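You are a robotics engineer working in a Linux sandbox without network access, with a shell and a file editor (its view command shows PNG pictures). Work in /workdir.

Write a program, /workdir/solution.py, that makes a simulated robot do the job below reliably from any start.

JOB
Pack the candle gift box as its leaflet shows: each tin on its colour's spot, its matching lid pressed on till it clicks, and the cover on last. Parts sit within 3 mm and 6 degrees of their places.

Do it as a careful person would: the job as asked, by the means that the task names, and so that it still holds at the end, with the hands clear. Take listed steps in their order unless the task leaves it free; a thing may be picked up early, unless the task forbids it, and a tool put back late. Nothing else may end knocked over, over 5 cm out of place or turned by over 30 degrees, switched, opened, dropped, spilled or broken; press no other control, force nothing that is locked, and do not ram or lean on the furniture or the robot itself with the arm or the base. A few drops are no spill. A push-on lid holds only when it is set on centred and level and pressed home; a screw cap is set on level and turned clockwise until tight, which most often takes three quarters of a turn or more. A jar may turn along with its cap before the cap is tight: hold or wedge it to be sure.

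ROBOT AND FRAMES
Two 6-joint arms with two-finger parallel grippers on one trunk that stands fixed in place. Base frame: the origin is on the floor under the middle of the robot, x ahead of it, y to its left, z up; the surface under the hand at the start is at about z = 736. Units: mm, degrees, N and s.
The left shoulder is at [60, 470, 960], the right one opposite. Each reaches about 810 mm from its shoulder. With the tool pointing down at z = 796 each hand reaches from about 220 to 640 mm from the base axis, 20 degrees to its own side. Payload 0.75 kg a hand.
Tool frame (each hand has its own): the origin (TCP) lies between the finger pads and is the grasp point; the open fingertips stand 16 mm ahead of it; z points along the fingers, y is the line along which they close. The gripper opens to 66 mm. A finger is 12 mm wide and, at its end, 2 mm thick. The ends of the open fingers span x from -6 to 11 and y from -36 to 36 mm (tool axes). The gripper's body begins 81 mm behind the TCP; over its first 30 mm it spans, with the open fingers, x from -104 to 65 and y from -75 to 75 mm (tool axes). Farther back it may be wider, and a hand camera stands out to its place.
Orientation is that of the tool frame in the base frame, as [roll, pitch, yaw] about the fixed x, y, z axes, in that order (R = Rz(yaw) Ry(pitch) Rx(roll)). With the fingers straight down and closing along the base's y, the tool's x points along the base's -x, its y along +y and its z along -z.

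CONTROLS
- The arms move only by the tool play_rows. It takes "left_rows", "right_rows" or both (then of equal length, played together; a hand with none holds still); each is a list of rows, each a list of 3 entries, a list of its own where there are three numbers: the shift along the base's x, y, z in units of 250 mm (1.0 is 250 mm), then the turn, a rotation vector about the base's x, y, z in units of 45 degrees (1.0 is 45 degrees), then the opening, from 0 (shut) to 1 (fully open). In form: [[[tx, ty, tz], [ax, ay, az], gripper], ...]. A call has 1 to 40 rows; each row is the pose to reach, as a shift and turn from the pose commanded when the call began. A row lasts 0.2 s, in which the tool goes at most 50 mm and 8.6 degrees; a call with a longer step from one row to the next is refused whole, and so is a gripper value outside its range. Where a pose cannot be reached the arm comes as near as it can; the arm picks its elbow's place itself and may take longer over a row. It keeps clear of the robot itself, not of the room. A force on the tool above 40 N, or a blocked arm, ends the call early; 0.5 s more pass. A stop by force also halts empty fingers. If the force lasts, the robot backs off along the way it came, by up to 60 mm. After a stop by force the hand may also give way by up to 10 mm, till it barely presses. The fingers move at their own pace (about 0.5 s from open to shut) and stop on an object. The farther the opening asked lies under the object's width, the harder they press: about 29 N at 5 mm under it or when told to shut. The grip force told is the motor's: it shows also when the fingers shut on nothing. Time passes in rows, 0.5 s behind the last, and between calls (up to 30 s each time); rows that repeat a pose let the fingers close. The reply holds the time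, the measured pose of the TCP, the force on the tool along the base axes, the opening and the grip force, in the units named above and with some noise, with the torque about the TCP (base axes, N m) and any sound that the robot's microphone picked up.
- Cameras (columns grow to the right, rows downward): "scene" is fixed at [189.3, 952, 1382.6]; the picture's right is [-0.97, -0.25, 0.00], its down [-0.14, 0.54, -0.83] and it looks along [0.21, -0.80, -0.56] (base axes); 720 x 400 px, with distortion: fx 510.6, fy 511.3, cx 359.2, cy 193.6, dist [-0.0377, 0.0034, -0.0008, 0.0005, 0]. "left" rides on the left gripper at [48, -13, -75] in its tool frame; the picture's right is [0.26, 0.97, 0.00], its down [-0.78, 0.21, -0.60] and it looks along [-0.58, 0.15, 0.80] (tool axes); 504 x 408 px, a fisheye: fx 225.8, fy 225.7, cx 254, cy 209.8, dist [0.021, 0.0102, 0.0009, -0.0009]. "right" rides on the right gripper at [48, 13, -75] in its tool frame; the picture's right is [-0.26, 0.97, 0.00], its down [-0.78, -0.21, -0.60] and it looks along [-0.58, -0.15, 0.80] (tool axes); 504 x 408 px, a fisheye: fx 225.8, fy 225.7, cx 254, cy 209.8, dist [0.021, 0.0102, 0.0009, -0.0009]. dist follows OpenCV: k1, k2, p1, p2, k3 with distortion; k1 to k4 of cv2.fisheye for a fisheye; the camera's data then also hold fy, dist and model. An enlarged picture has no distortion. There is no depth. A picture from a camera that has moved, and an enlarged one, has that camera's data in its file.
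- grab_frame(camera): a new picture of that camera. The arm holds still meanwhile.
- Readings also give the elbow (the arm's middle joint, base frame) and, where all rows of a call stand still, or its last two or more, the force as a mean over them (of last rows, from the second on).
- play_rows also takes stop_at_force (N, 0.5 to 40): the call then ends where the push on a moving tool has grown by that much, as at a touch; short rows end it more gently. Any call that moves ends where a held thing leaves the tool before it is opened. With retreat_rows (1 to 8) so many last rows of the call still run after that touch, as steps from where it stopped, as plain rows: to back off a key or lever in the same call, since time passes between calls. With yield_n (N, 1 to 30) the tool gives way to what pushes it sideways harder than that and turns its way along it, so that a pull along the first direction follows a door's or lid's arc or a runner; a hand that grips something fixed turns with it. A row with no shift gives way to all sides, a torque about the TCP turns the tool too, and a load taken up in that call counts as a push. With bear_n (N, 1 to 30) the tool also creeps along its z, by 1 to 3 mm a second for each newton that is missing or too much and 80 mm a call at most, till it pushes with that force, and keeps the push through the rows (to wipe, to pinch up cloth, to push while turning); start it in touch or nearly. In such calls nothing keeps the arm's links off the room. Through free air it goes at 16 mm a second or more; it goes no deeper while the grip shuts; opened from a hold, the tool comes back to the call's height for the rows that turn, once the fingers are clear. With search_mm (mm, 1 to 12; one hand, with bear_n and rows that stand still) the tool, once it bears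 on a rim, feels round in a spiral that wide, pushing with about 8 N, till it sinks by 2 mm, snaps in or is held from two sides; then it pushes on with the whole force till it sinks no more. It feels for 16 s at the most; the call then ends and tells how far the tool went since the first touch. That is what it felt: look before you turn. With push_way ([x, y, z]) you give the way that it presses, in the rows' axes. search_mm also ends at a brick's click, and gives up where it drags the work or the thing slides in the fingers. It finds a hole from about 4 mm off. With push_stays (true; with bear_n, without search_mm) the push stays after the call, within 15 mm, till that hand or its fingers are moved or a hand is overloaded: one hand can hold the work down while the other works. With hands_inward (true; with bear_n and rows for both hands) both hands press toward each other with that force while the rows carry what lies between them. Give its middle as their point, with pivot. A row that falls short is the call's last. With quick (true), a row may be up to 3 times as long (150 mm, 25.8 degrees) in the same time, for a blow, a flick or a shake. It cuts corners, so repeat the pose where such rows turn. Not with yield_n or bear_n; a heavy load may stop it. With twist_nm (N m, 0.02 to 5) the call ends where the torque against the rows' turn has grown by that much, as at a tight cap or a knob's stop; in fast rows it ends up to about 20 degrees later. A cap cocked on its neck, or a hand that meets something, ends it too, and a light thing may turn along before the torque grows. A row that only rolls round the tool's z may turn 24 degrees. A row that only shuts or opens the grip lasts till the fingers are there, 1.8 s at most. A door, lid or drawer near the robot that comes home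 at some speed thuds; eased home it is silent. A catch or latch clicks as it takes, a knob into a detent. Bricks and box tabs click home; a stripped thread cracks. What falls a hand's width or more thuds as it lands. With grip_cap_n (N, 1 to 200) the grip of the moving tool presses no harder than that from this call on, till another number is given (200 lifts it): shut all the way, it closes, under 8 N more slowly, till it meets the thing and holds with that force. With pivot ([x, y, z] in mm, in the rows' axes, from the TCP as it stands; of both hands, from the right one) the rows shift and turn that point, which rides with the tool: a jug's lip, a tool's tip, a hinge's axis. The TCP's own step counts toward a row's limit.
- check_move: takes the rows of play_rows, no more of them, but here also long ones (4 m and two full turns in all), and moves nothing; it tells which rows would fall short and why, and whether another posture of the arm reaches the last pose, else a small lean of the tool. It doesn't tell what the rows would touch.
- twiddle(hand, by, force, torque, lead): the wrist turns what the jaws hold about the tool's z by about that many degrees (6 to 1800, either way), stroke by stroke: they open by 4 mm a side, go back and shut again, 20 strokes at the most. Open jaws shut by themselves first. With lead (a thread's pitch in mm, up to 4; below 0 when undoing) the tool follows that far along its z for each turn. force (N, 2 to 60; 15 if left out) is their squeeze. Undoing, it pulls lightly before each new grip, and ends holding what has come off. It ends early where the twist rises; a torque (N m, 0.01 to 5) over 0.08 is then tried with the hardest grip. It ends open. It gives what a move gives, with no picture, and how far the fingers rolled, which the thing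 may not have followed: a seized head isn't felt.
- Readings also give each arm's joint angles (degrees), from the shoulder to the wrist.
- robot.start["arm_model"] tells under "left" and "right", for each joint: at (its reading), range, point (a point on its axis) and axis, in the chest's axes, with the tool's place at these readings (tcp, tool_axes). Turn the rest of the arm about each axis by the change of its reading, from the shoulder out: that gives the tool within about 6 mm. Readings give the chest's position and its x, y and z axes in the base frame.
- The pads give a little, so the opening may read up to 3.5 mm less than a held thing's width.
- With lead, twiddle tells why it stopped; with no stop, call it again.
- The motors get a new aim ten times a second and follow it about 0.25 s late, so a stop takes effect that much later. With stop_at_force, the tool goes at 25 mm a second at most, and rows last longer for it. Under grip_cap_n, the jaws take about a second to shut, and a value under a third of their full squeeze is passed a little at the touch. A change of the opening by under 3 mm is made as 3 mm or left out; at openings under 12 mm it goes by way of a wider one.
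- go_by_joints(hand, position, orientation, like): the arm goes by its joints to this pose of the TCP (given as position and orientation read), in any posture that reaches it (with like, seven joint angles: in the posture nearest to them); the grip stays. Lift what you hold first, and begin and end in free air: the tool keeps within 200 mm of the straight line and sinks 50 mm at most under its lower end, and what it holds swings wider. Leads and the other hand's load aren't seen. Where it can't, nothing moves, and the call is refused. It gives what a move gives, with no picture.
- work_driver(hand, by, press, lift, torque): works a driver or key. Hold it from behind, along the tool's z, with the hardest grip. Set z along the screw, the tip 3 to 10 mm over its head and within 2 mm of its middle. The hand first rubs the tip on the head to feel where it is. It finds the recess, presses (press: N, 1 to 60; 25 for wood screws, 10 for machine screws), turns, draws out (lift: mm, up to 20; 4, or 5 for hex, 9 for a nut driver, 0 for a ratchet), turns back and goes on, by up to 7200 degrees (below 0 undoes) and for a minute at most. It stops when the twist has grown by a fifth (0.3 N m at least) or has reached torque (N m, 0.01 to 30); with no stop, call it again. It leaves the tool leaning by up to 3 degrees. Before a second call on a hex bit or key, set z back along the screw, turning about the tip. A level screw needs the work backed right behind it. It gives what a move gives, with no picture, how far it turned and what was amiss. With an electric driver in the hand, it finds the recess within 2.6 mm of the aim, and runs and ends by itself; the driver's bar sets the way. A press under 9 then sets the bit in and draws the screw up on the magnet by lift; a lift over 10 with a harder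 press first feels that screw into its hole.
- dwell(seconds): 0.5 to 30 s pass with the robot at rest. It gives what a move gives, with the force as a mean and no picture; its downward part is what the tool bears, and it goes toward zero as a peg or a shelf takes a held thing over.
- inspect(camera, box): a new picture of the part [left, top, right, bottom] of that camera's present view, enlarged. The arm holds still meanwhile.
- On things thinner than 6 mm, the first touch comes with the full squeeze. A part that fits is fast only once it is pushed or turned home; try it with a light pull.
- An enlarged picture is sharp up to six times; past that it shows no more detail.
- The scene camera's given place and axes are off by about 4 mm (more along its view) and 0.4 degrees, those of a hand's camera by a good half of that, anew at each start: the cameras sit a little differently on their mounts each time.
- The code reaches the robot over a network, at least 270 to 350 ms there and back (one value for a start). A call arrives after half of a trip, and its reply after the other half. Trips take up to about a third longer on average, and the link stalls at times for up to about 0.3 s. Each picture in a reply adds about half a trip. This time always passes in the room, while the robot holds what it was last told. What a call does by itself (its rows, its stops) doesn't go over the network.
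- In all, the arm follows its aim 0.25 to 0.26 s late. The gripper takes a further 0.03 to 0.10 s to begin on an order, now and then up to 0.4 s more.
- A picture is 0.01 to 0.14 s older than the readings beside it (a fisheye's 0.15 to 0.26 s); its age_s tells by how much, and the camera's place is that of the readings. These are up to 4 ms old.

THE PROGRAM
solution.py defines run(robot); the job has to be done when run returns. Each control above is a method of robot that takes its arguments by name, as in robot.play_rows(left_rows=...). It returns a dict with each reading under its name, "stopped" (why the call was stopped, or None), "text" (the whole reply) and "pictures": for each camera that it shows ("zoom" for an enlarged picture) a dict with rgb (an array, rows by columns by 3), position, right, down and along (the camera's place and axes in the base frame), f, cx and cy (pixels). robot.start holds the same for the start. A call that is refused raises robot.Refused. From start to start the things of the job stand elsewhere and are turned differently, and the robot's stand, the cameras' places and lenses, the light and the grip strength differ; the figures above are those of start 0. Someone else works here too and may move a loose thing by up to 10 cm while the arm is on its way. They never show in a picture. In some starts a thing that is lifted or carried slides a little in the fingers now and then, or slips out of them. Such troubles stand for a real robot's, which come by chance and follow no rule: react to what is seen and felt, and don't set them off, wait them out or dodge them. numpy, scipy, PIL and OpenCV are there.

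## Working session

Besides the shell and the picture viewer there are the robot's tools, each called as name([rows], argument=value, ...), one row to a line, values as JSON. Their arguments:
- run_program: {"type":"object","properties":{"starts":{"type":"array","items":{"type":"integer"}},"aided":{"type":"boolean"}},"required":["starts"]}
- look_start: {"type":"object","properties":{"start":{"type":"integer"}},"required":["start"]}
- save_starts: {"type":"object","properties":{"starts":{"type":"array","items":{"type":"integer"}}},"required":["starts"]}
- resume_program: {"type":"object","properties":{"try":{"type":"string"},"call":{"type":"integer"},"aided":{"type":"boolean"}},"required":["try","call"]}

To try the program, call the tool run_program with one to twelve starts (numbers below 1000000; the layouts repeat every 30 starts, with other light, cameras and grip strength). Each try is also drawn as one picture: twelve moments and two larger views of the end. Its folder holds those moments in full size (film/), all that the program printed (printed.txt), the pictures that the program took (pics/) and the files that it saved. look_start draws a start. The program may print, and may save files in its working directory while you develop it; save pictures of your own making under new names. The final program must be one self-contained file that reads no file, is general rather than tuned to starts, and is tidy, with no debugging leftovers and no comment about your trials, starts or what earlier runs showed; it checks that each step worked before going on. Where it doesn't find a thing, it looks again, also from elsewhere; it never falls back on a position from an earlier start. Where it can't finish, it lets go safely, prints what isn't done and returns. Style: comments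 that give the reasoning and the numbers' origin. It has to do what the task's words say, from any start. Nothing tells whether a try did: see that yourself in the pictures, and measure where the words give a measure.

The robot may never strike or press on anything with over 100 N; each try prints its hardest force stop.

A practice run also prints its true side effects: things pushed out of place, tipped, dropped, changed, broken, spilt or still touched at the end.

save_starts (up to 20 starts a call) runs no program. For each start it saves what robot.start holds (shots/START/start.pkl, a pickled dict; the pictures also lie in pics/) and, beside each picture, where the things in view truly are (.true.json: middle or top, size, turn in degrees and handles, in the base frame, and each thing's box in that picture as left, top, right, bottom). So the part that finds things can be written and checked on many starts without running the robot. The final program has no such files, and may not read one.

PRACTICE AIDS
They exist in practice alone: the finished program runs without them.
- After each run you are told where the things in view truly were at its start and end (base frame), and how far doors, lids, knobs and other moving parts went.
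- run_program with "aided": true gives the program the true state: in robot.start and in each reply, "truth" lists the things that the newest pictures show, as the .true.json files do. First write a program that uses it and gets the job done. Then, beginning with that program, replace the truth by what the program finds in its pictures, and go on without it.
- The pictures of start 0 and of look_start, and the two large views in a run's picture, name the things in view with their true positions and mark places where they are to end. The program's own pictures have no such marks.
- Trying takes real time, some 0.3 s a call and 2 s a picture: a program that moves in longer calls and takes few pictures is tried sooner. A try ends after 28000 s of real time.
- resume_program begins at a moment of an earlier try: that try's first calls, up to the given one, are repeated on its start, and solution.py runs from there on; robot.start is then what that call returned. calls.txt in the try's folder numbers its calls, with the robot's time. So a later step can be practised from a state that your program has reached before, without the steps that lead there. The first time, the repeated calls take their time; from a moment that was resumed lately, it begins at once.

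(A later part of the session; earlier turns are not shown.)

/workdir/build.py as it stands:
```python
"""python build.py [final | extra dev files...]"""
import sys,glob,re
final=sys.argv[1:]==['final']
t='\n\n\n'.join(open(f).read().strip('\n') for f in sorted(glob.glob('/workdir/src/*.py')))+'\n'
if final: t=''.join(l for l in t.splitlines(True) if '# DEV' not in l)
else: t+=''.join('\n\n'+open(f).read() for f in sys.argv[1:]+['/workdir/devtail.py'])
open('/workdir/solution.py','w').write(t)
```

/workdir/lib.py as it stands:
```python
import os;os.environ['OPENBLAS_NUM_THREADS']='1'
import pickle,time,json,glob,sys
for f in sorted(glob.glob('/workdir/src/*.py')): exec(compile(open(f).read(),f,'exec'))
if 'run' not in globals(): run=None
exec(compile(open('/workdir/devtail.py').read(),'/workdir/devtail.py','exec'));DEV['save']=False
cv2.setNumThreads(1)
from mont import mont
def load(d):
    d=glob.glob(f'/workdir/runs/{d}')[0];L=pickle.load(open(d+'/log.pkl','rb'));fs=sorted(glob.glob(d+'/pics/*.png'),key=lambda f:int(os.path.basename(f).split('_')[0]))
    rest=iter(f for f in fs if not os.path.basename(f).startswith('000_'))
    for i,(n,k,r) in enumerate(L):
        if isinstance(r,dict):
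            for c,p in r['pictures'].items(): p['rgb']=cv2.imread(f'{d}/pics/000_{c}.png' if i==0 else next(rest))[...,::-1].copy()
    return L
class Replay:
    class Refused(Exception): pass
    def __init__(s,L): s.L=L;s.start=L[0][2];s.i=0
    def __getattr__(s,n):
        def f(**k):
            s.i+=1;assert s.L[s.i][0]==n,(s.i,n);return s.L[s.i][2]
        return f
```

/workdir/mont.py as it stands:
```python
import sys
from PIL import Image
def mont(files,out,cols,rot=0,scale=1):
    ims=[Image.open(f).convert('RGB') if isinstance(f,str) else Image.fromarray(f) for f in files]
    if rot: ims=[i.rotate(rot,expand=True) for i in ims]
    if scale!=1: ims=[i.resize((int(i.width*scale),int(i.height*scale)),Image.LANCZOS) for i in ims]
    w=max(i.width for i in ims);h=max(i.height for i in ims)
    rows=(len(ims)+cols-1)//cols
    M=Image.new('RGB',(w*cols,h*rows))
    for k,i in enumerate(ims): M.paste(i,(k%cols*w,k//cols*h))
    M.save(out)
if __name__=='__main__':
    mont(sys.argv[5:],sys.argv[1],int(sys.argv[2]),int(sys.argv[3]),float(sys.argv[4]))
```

View /workdir/tmp/v.png

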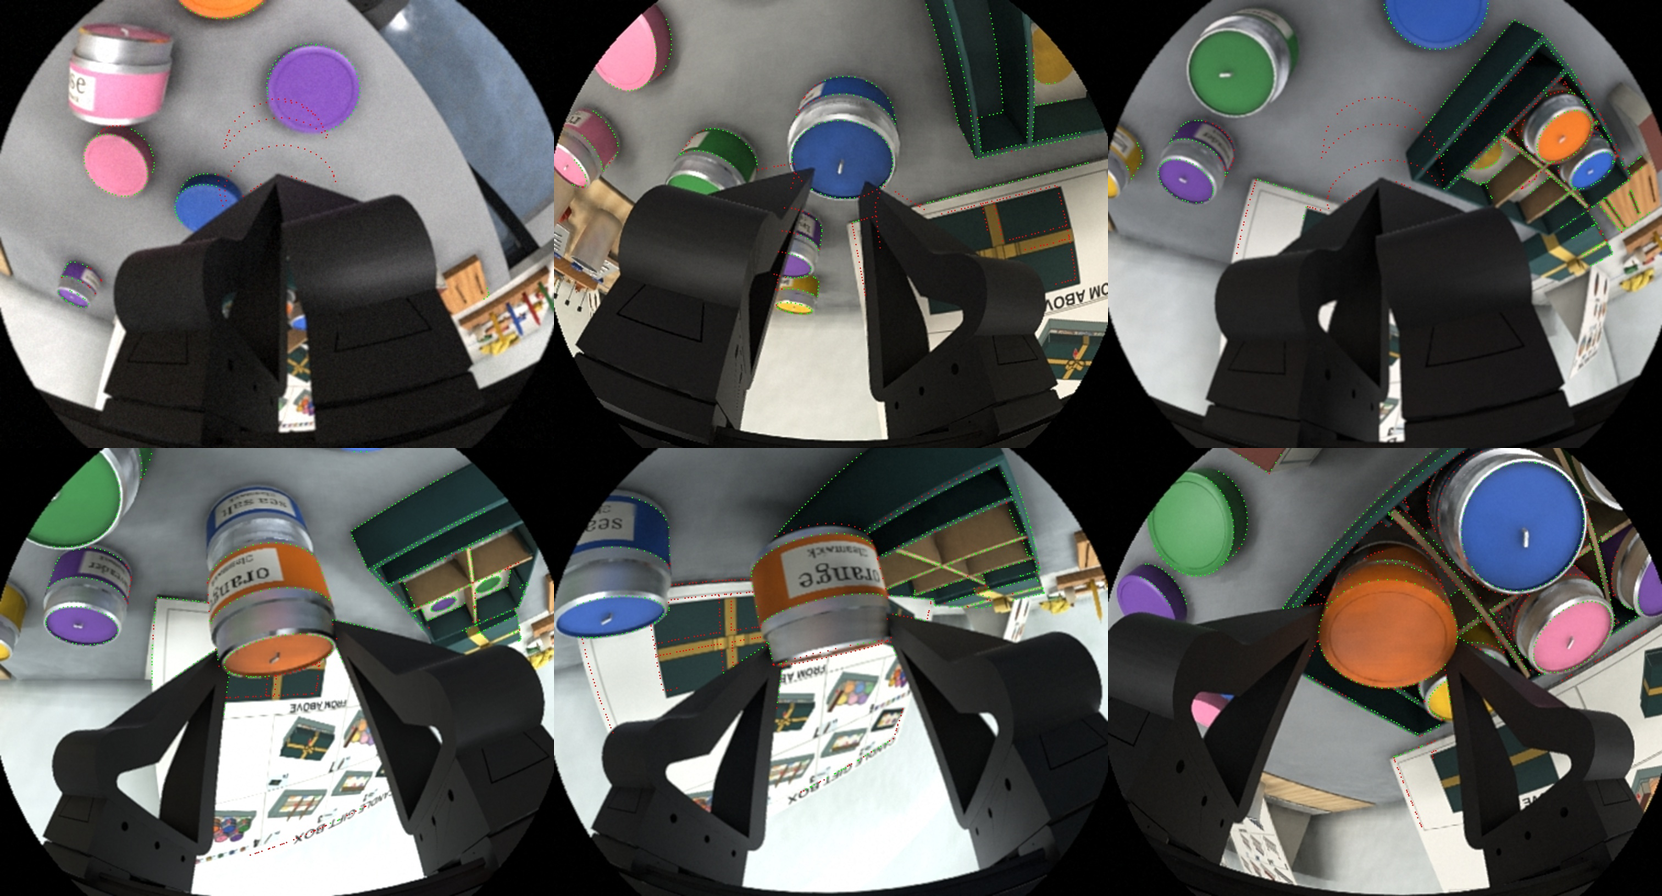

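```bash
cd /workdir; grep "MOVE\|gripped\|held (\|in hand\|down\|REFIT" runs/010_start1/notes.txt | cut -c1-150 | head -52;  sed -n '/MOVE green lid/,/PUSH/p' runs/010_start8/notes.txt | grep -v settle| cut -c1-190 | tail -11; python - <<'EOF'
import pickle,cv2
from mont import mont
ims=[]
for s,k in((1,46),(1,119),(1,221),(8,341),(8,349),(8,489)):
    O=pickle.load(open(f'runs/010_start{s}/ov.pkl','rb'));ims.append(cv2.imdecode(O[k],1)[...,::-1].copy()[:520,150:850])
mont(ims,'tmp/v.png',3,scale=.8)
EOF
```

```text
[20 54s] REFIT [('leaflet', (188, 0.21), (187, 0.59))]
[26 67s] MOVE long divider [1.2, inf] left 0.00 0.12
[28 77s] REFIT [('cover', (280, 0.0), (310, 0.96))]
[33 88s] gripped long divider 1.20 33.10 [ 0.07 -0.26 0.52 -0.22 -0.11 -0.15]
[35 91s] held (87, 0.58) [-0.02 0.28 -0. 0.3 0. -0.24] tilt 0.26 1.20
[37 95s]  in hand (86, 0.80) (529, 0.87) [ 0.01 -0.04 0.02 -0.6 -0. 0.12] off [-1.59 -5.14 47.28 -0.12 0.16 -0.38] 1.20 [-5.3 4.6 0.5]
[39 97s]  in hand (85, 0.81) (522, 0.90) [-0.03 -0.01 0.01 -0.08 0. 0.05] off [-0.04 -1.31 34.59 -0.06 0.1 0.12] 1.20 [-5.7 4.2 0.3]
[45 111s]  down 20.40 short 6.55 [-0.1 0.4 8.5]
[46 111s]  in hand (87, 0.78) (473, 0.89) [ 0.14 -0.06 0.01 0.26 -0. 0.02] off [ 1.17 3.39 26.9 0.23 -0.45 0.14] 1.20 [-0.1 0.4 8.5]
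[48 114s]  in hand (85, 0.77) (500, 0.89) [ 0.11 0.05 0.02 -0.1 -0.01 0.03] off [ 0.01 2.06 32.14 0.22 0.03 0.08] 1.20 [ 4.6 -3.8 -1.6]
[54 127s]  down 20.40 short 3.65 [-0.9 0. 2.5]
[55 127s]  in hand (86, 0.81) (470, 0.87) [ 0.05 -0.06 0.01 0.07 -0.01 0.03] off [ 1.26 1.22 24.14 0.49 -0.31 -0.34] 1.20 [-0.9 0. 2.5]
[57 130s]  in hand (87, 0.80) (496, 0.87) [ 0.04 0.05 0.02 -0.06 -0.01 0. ] off [ 1.01 1.63 34.38 0.64 -0.39 0.18] 1.20 [ 2.2 -2.1 -2. ]
[63 143s]  down 20.40 short 0.37 [-0.7 1. 1.3]
[64 145s]  down 10.40 short 0.28 [-4.6 3.8 1.2]
[65 146s]  down 0.00 short 2.09 [-0.7 0.6 1.4]
[66 146s]  in hand (85, 0.64) (420, 0.85) [ 0.05 -0.05 0.01 0.36 0. 0. ] off [ 0.98 0.63 1.83 0.11 -0.39 -0.24] 1.20 [-0.7 0.6 1.4]
[68 150s]  in hand (84, 0.80) (506, 0.88) [-0.02 0.09 0.02 -0.28 -0.02 -0.02] off [ 0.17 0.6 33.93 0.46 -0.22 -0.06] 1.20 [-0.4 1.1 -1.6]
[73 161s]  down 20.40 short -0.41 [-2.1 2.8 0.5]
[74 162s]  down 10.40 short 0.99 [ 1.9 -1.4 1.3]
[75 164s]  down 0.00 short 0.59 [-0.1 -0.7 2.1]
[76 164s]  in hand (85, 0.67) (414, 0.84) [ 0.07 -0.09 0.01 0.31 0.01 0.03] off [ 0.73 0.6 0.47 -0.31 0.03 -0.23] 1.20 [-0.1 -0.7 2.1]
[80 170s] MOVE first short divider [2.6, inf] left 10.00 0.06
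[89 189s] gripped first short divider 1.20 32.70 [ 0.65 -1.08 -0.51 -0.13 0.2 0.07]
[91 191s] held (48, 0.22) [ 0.59 -0.76 -0.1 1.58 -0.01 -0.34] tilt 1.75 1.20
[93 198s]  in hand (46, 0.73) (638, 0.87) [-0.59 0.53 0.13 -1.71 -0.01 0.9 ] off [-1.63 3.73 48.63 2.07 0.28 -1.12] 1.20 [-3.1 3.4 0.7]
[95 200s]  in hand (44, 0.79) (656, 0.87) [-0.11 0.22 0.03 -0.33 -0.02 -0.07] off [ 2.44 -0.27 38.99 0.01 -0.42 0.15] 1.20 [-0.9 -1.1 0.8]
[97 205s]  down 20.40 short 0.10 [ 0.6 -0.6 1.5]
[98 207s]  down 10.40 short -1.28 [-2.5 2.9 1.4]
[99 208s]  down 0.00 short 0.21 [-1.5 0.6 3.5]
[100 208s]  in hand (38, 0.78) (584, 0.84) [ 0.08 0.13 -0.01 0.08 -0.01 -0.1 ] off [-0.02 -0.25 0.15 -0.27 -0.05 -0.16] 1.20 [-1.5 0.6 3.5]
[104 215s] MOVE second short divider [2.6, inf] left 10.00 0.06
[110 228s] gripped second short divider 1.20 33.40 [ 1.25 1.01 0.74 0.06 -0.42 0.32]
[112 230s] REFIT [('rack', (265, 0.08), (264, 0.78)), ('second short divider', (53, 0.16), (38, 0.39))]
[112 230s] held (38, 0.39) [ 5.14 -2.71 -0.49 -1.32 -0.42 0.32] tilt 1.07 1.20
[114 237s]  in hand (35, 0.31) (644, 0.83) [-0.14 0.6 0.06 0.3 1.1 -0.07] off [-3.1 3.85 46.68 0.18 1.91 -0.11] 1.20 [-3.9 2.7 1.4]
[116 241s]  in hand (35, 0.31) (655, 0.83) [ 0.06 0.17 0.91 0.11 -0.04 -0.18] off [ 2.38 -0.01 36.45 -0.16 -0.29 0.31] 1.20 [ 0.6 -0.1 2.6]
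[118 247s]  down 20.40 short 5.99 [-1.1 1.5 8.1]
[119 247s]  in hand (34, 0.38) (590, 0.84) [ 0.05 3.47 0.86 -6.42 0.11 1. ] off [ 0.5 2.37 25.4 6.29 -0.45 0.41] 1.20 [-1.1 1.5 8.1]
[121 251s]  in hand (36, 0.27) (631, 0.84) [ 0.18 0.05 0.62 0.24 -0.27 -0.22] off [ 0.83 0.49 32.21 -0.08 -0.36 0.12] 1.20 [ 3.7 -2.5 -0.8]
[127 265s]  down 20.40 short 2.45 [-0.6 1.1 4.7]
[128 265s]  in hand (38, 0.34) (605, 0.83) [-0.09 0.11 0.12 -0.13 -0.02 -0.02] off [ 0.68 -0.27 22.66 -0.05 -0.2 0.55] 1.20 [-0.6 1.1 4.7]
[130 268s]  in hand (35, 0.37) (636, 0.84) [-0.1 -0.1 0.05 0.19 -0.07 -0.01] off [-1.02 -0.26 32.2 -0.14 0.27 -0.16] 1.20 [ 0.3 -0.3 -2.8]
[136 282s]  down 20.40 short 0.74 [-4.4 3.2 4.2]
[137 283s]  down 10.40 short 3.81 [-3.4 1. 5. ]
[138 283s]  in hand (33, 0.36) (559, 0.84) [ 0.01 0.04 0.15 -0.04 0.01 -0.12] off [-2.08 -0.8 14.2 -0.46 -0.83 0.21] 1.20 [-3.4 1. 5. ]
[140 287s]  in hand (33, 0.33) (627, 0.85) [ 0.25 0.07 0.11 -0.06 -0.13 -0.04] off [-2.4 0.43 30.74 0.23 -0.1 0.05] 1.20 [ 0. -0.3 -2.2]
[145 298s]  down 20.40 short -1.92 [0.6 0.1 1.5]
[146 299s]  down 10.40 short 2.67 [-1.7 0.1 4.1]
[147 299s]  in hand (30, 0.36) (574, 0.84) [-0.01 -0.09 -0.23 -0.12 -0.03 -0.08] off [-0.59 0.09 13.23 -0.03 -0.47 0.82] 1.20 [-1.7 0.1 4.1]
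[149 303s]  in hand (33, 0.30) (633, 0.86) [-0.16 -0.18 -0.26 0.31 -0.31 0.03] off [-1.35 0.21 32.69 -0.17 -0.14 0.03] 1.20 [-1. -0.1 -2.2]
[155 316s]  down 20.40 short -1.62 [-1.1 1.1 1.4]
[339 616s]  look left 0.1s jump [-0.1 0. 0.3 0.1 0. 0.1] err [-0.2 2.6] spread 1.1 dz 0.9 missed []
[339 616s] held (69, 0.88) [-0.57 -0.09 -0.06 0.33 -0.33 0. ] tilt 0.72 51.50
[341 620s]  look left 1.3s jump [-0.2 0.5 0.5 0.1 0.1 0.1] err [-1.2 1.8] spread 1.3 dz 0.9 missed [('box', 195, 0.51), ('green tin', 33, 0.09), ('pink tin', 61, 0.36)]
[341 620s]  in hand (66, 0.71) (33, 0.09) [ 0.1 0.06 0.1 -0.47 0.17 -0. ] off [ 1.41 -2.31 32.61 -0.25 -0.57 0.24] 51.50 [ 0.7 -0.6 1.7]
[343 624s]  look left 0.9s jump [-0.1 0. 0.3 0. 0.1 -0. ] err [-1.1 2.6] spread 1.5 dz 0.9 missed [('box', 194, 0.45), ('blue tin', 25, 0.08), ('green tin', 29, 0.14), ('pink tin', 71, 0.49)
[343 624s]  in hand (66, 0.75) (29, 0.13) [-0.03 0.09 -0.06 0.01 -0.26 0. ] off [ 0. -1.43 18.16 -0.46 -0.09 0.15] 51.50 [ 0.2 -0.8 1.2]
[346 631s]  down 3.00 short 4.81 [-2.6 1.5 15. ]
[347 631s] REFIT [('green lid', (63, 0.47), (63, 0.68))]
[347 631s]  look left 1.5s jump [-0.4 -0.2 0.1 -0. 0.1 -0. ] err [-1.1 2. ] spread 2.1 dz 0.9 missed [('box', 173, 0.5), ('green tin', 30, 0.03), ('pink tin', 75, 0.41), ('purple tin', 28, 0
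[347 631s]  in hand (63, 0.68) (30, 0.03) [ 1.33 0.09 -0.51 -0.16 9.36 -0.02] off [ 1.64 -0.18 8.4 9. -0.16 0.18] 51.50 [-2.6 1.5 15. ]
[348 635s] PUSH 10 [-1. 0.4 11.8]
```

View /workdir/tmp/v.png

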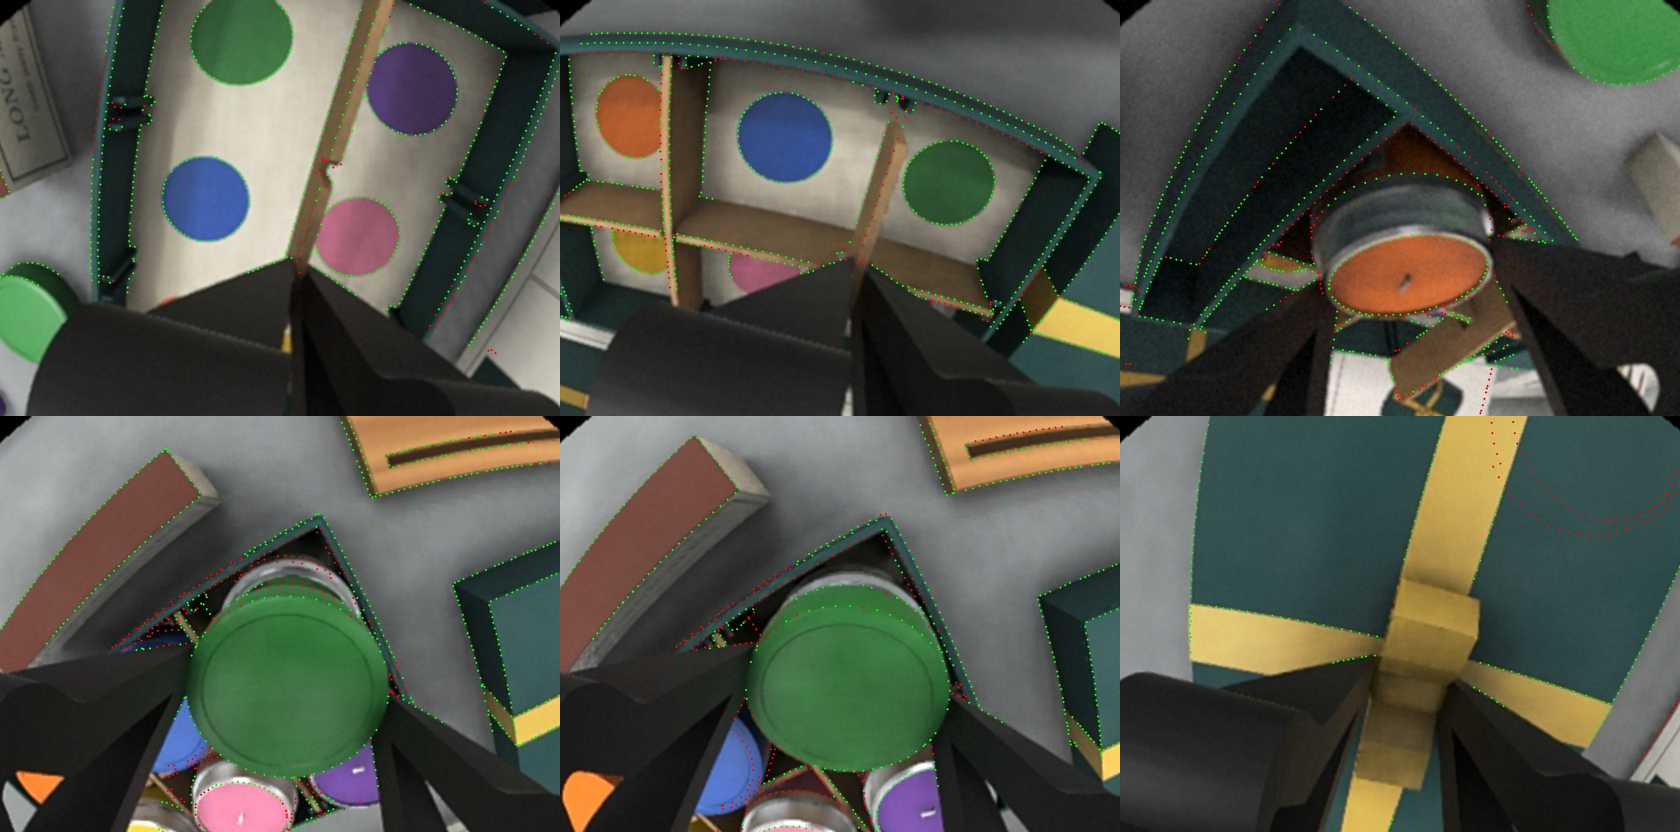

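```bash
cd /workdir && wc -l src/*.py devtail.py lib.py build.py && cat src/00_head.py src/10_geom.py src/20_solids.py
```

```text
   16 src/00_head.py
  113 src/10_geom.py
   95 src/20_solids.py
  167 src/30_things.py
  263 src/40_world.py
  281 src/50_arm.py
  260 src/60_sight.py
  139 src/70_plan.py
  193 src/80_job.py
   52 devtail.py
   21 lib.py
    7 build.py
 1607 total
"""Pack the candle gift box."""
import itertools
from typing import NamedTuple

import cv2
import numpy as np
from numpy import degrees, radians
from numpy.linalg import inv, norm
from scipy.linalg import block_diag
from scipy.spatial import ConvexHull
from scipy.spatial.transform import Rotation

HANDS = ("left", "right")
UP = np.array([0.0, 0.0, 1.0])


# ---------------------------------------------------------------- poses
# A pose is a 4 x 4 matrix in mm; a twist is [shift in mm, rotation vector].

def rot(vector):
    return cv2.Rodrigues(np.asarray(vector, float))[0]


def rotvec(matrix):
    return Rotation.from_matrix(matrix).as_rotvec()


def pose(position=(0, 0, 0), matrix=None):
    T = np.eye(4)
    T[:3, 3] = position
    if matrix is not None:
        T[:3, :3] = matrix
    return T


def flat(x, y, z=0.0, yaw=0.0):
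    """A level pose; yaw in degrees."""
    return pose((x, y, z), rot(UP * radians(yaw)))


def yaw_of(T):
    return degrees(np.arctan2(T[1, 0], T[0, 0]))


def tilt_of(T):
    return degrees(np.arccos(np.clip(T[2, 2], -1, 1)))


def wrap(angle, period=360):
    return (angle + period / 2) % period - period / 2


def apply(T, points):
    return np.asarray(points, float) @ T[:3, :3].T + T[:3, 3]


def raised(T, height):
    return pose(UP * height) @ T


def twist_to(A, B):
    """The twist, in base axes, that takes pose A to pose B."""
    return np.r_[B[:3, 3] - A[:3, 3], rotvec(B[:3, :3] @ A[:3, :3].T)]


def twisted(T, twist):
    return pose(T[:3, 3] + twist[:3], rot(twist[3:]) @ T[:3, :3])


def unit(v):
    return v / (norm(v, axis=-1, keepdims=True) + 1e-12)


def squared_up(matrix):
    """The rotation nearest to a matrix that was given with few digits."""
    u, _, v = np.linalg.svd(matrix)
    return u @ v


# ---------------------------------------------------------------- pictures

class Picture:
    """A hand camera's picture, fisheye or enlarged."""

    def __init__(self, arm, data):
        self.arm = arm
        self.postures = {}      # the joint angles of both arms at the time
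        self.rgb = np.asarray(data["rgb"], np.float32)
        self.focal = np.array([data["f"], data.get("fy", data["f"])], float)
        self.centre = np.array([data["cx"], data["cy"]], float)
        self.k = data["dist"] if data.get("model") == "fisheye" else None
        axes = np.c_[data["right"], data["down"], data["along"]]
        self.read = pose(data["position"], squared_up(axes))

    def _stretch(self, angle):
        a, k = angle * angle, self.k
        return 1 + a * (k[0] + a * (k[1] + a * (k[2] + a * k[3])))

    def project(self, points):
        """Pixels of points given in the camera's frame."""
        side = norm(points[..., :2], axis=-1) + 1e-9
        # Beyond 1.45 rad nothing is in view, and the lens formula folds back.
        angle = np.minimum(np.arctan2(side, points[..., 2]), 1.45)
        radius = np.tan(angle) if self.k is None else angle * self._stretch(angle)
        return self.centre + self.focal * points[..., :2] * (radius / side)[..., None]

    def rays(self, pixels):
        xy = (pixels - self.centre) / self.focal
        radius = norm(xy, axis=-1, keepdims=True) + 1e-9
        angle = np.arctan(radius)
        if self.k is not None:
            for _ in range(6):
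                angle = np.minimum(radius / self._stretch(angle), 1.6)
        return np.concatenate([xy * np.sin(angle) / radius, np.cos(angle)], -1)

    def shows(self, pixels):
        """Whether pixels lie in the frame and in the fisheye's lit circle."""
        size = np.array(self.rgb.shape[1::-1])
        inside = ((pixels > 2) & (pixels < size - 3)).all(-1)
        if self.k is not None:
            inside &= norm(pixels - size / 2, axis=-1) < size[0] / 2 - 10
        return inside

    def colours(self, pixels):
        """Colours at a two-dimensional array of pixels."""
        return cv2.remap(self.rgb, pixels.astype(np.float32), None, cv2.INTER_LINEAR,
                         borderMode=cv2.BORDER_REPLICATE)


# ---------------------------------------------------------------- solids
# Things are modelled from convex solids, so that both their edges and the
# colours on either side of an edge can be foretold for any view.

# Colours of faces that look upward, read from the hand cameras' pictures. The
# fourth number tells how far the brightness can be trusted: bare metal mirrors.
PAINT = {
    "orange": (235, 125, 45, 1), "blue": (55, 105, 195, 1), "green": (65, 155, 80, 1),
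    "yellow": (228, 188, 50, 1), "pink": (228, 140, 178, 1), "purple": (125, 72, 178, 1),
    "table": (135, 138, 142, 1), "teal": (44, 82, 82, 1), "cream": (215, 208, 190, 1),
    "card": (178, 146, 100, 1), "wood": (178, 122, 72, 1), "gold": (205, 172, 72, 1),
    "brown": (140, 86, 76, 1), "paper": (215, 207, 188, 1), "metal": (215, 218, 222, 0.3),
    "finger": (48, 46, 45, 1), "groove": (95, 62, 36, 1), "sheet": (250, 248, 244, 1),
    "blind": (0, 0, 0, 0),
}
EDGE_STEP = 2.5  # mm between the points tried along an edge


class Hull:
    """The convex hull of some corners."""

    def __init__(self, corners, paint):
        self.corners, self.paint = np.asarray(corners, float), PAINT[paint]
        hull = ConvexHull(self.corners)
        self.planes = np.unique(hull.equations.round(6), axis=0)
        pairs = {tuple(sorted(set(hull.simplices[i]) & set(hull.simplices[j])))
                 for i, near in enumerate(hull.neighbors) for j in near
                 if hull.equations[i, :3] @ hull.equations[j, :3] < 0.97}
        points, ways = [], []
        for a, b in self.corners[sorted(pairs)]:
            n = max(1, int(norm(b - a) / EDGE_STEP + 0.37))
            points.append(a + (b - a) * ((np.arange(n) + 0.5) / n)[:, None])
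            ways.append(np.tile(unit(b - a), (n, 1)))
        self.points, self.ways = np.vstack(points), np.vstack(ways)

    def edges(self, eye):
        return self.points, self.ways

    def distance(self, points):
        """How far outside the points are at the least."""
        return (points @ self.planes[:, :3].T + self.planes[:, 3]).max(1)

    def hit(self, eye, rays):
        """Distance along each ray (inf for a miss) and the normal there."""
        slope = rays @ self.planes[:, :3].T
        slope[slope == 0] = 1e-12
        t = -(self.planes[:, :3] @ eye + self.planes[:, 3]) / slope
        entries = np.where(slope < 0, t, -np.inf)
        enter, leave = entries.max(1), np.where(slope > 0, t, np.inf).min(1)
        return (np.where((enter < leave) & (enter > 0), enter, np.inf),
                self.planes[entries.argmax(1), :3])


def block(xs, ys, zs, paint):
    return Hull(list(itertools.product(xs, ys, zs)), paint)


class Drum:
    """An upright cylinder."""

    def __init__(self, radius, zs, paint, at=(0, 0)):
        self.radius, self.zs, self.at, self.paint = radius, zs, np.r_[at, 0.0], PAINT[paint]
        a = np.linspace(0, 2 * np.pi, 56, endpoint=False)
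        ring = np.c_[np.cos(a), np.sin(a), 0 * a]
        self.corners = np.vstack([self.at + radius * ring + UP * z for z in zs])
        self.ways = np.tile(np.cross(UP, ring), (2, 1))

    def edges(self, eye):
        """The two rims, and the two lines where the side turns out of view."""
        x, y, _ = eye - self.at
        half = np.arccos(min(1.0, self.radius / (np.hypot(x, y) + 1e-9)))
        heights = np.linspace(*self.zs, 6)[1:-1]
        sides = [self.at + (self.radius * np.cos(a), self.radius * np.sin(a), z)
                 for a in np.arctan2(y, x) + np.array([-half, half]) for z in heights]
        return np.vstack([self.corners, sides]), np.vstack([self.ways, [UP] * len(sides)])

    def distance(self, points):
        z = points[:, 2]
        return np.maximum(norm(points[:, :2] - self.at[:2], axis=1) - self.radius,
                          np.maximum(self.zs[0] - z, z - self.zs[1]))

    def hit(self, eye, rays):
        o = eye - self.at
        a = rays[:, 0] ** 2 + rays[:, 1] ** 2 + 1e-12
        b = rays[:, :2] @ o[:2]
        square = b * b - a * (o[:2] @ o[:2] - self.radius ** 2)
        root = np.sqrt(np.maximum(square, 0))
        low, high = ((z - o[2]) / (rays[:, 2] + 1e-12) for z in self.zs)
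        wall, cap = (-b - root) / a, np.minimum(low, high)
        enter, leave = np.maximum(wall, cap), np.minimum((root - b) / a, np.maximum(low, high))
        normal = np.where((cap > wall)[:, None], -np.sign(rays[:, 2:]) * UP,
                          (o + rays * wall[:, None]) * (1, 1, 0) / self.radius)
        return np.where((square > 0) & (enter < leave) & (enter > 0), enter, np.inf), normal
```

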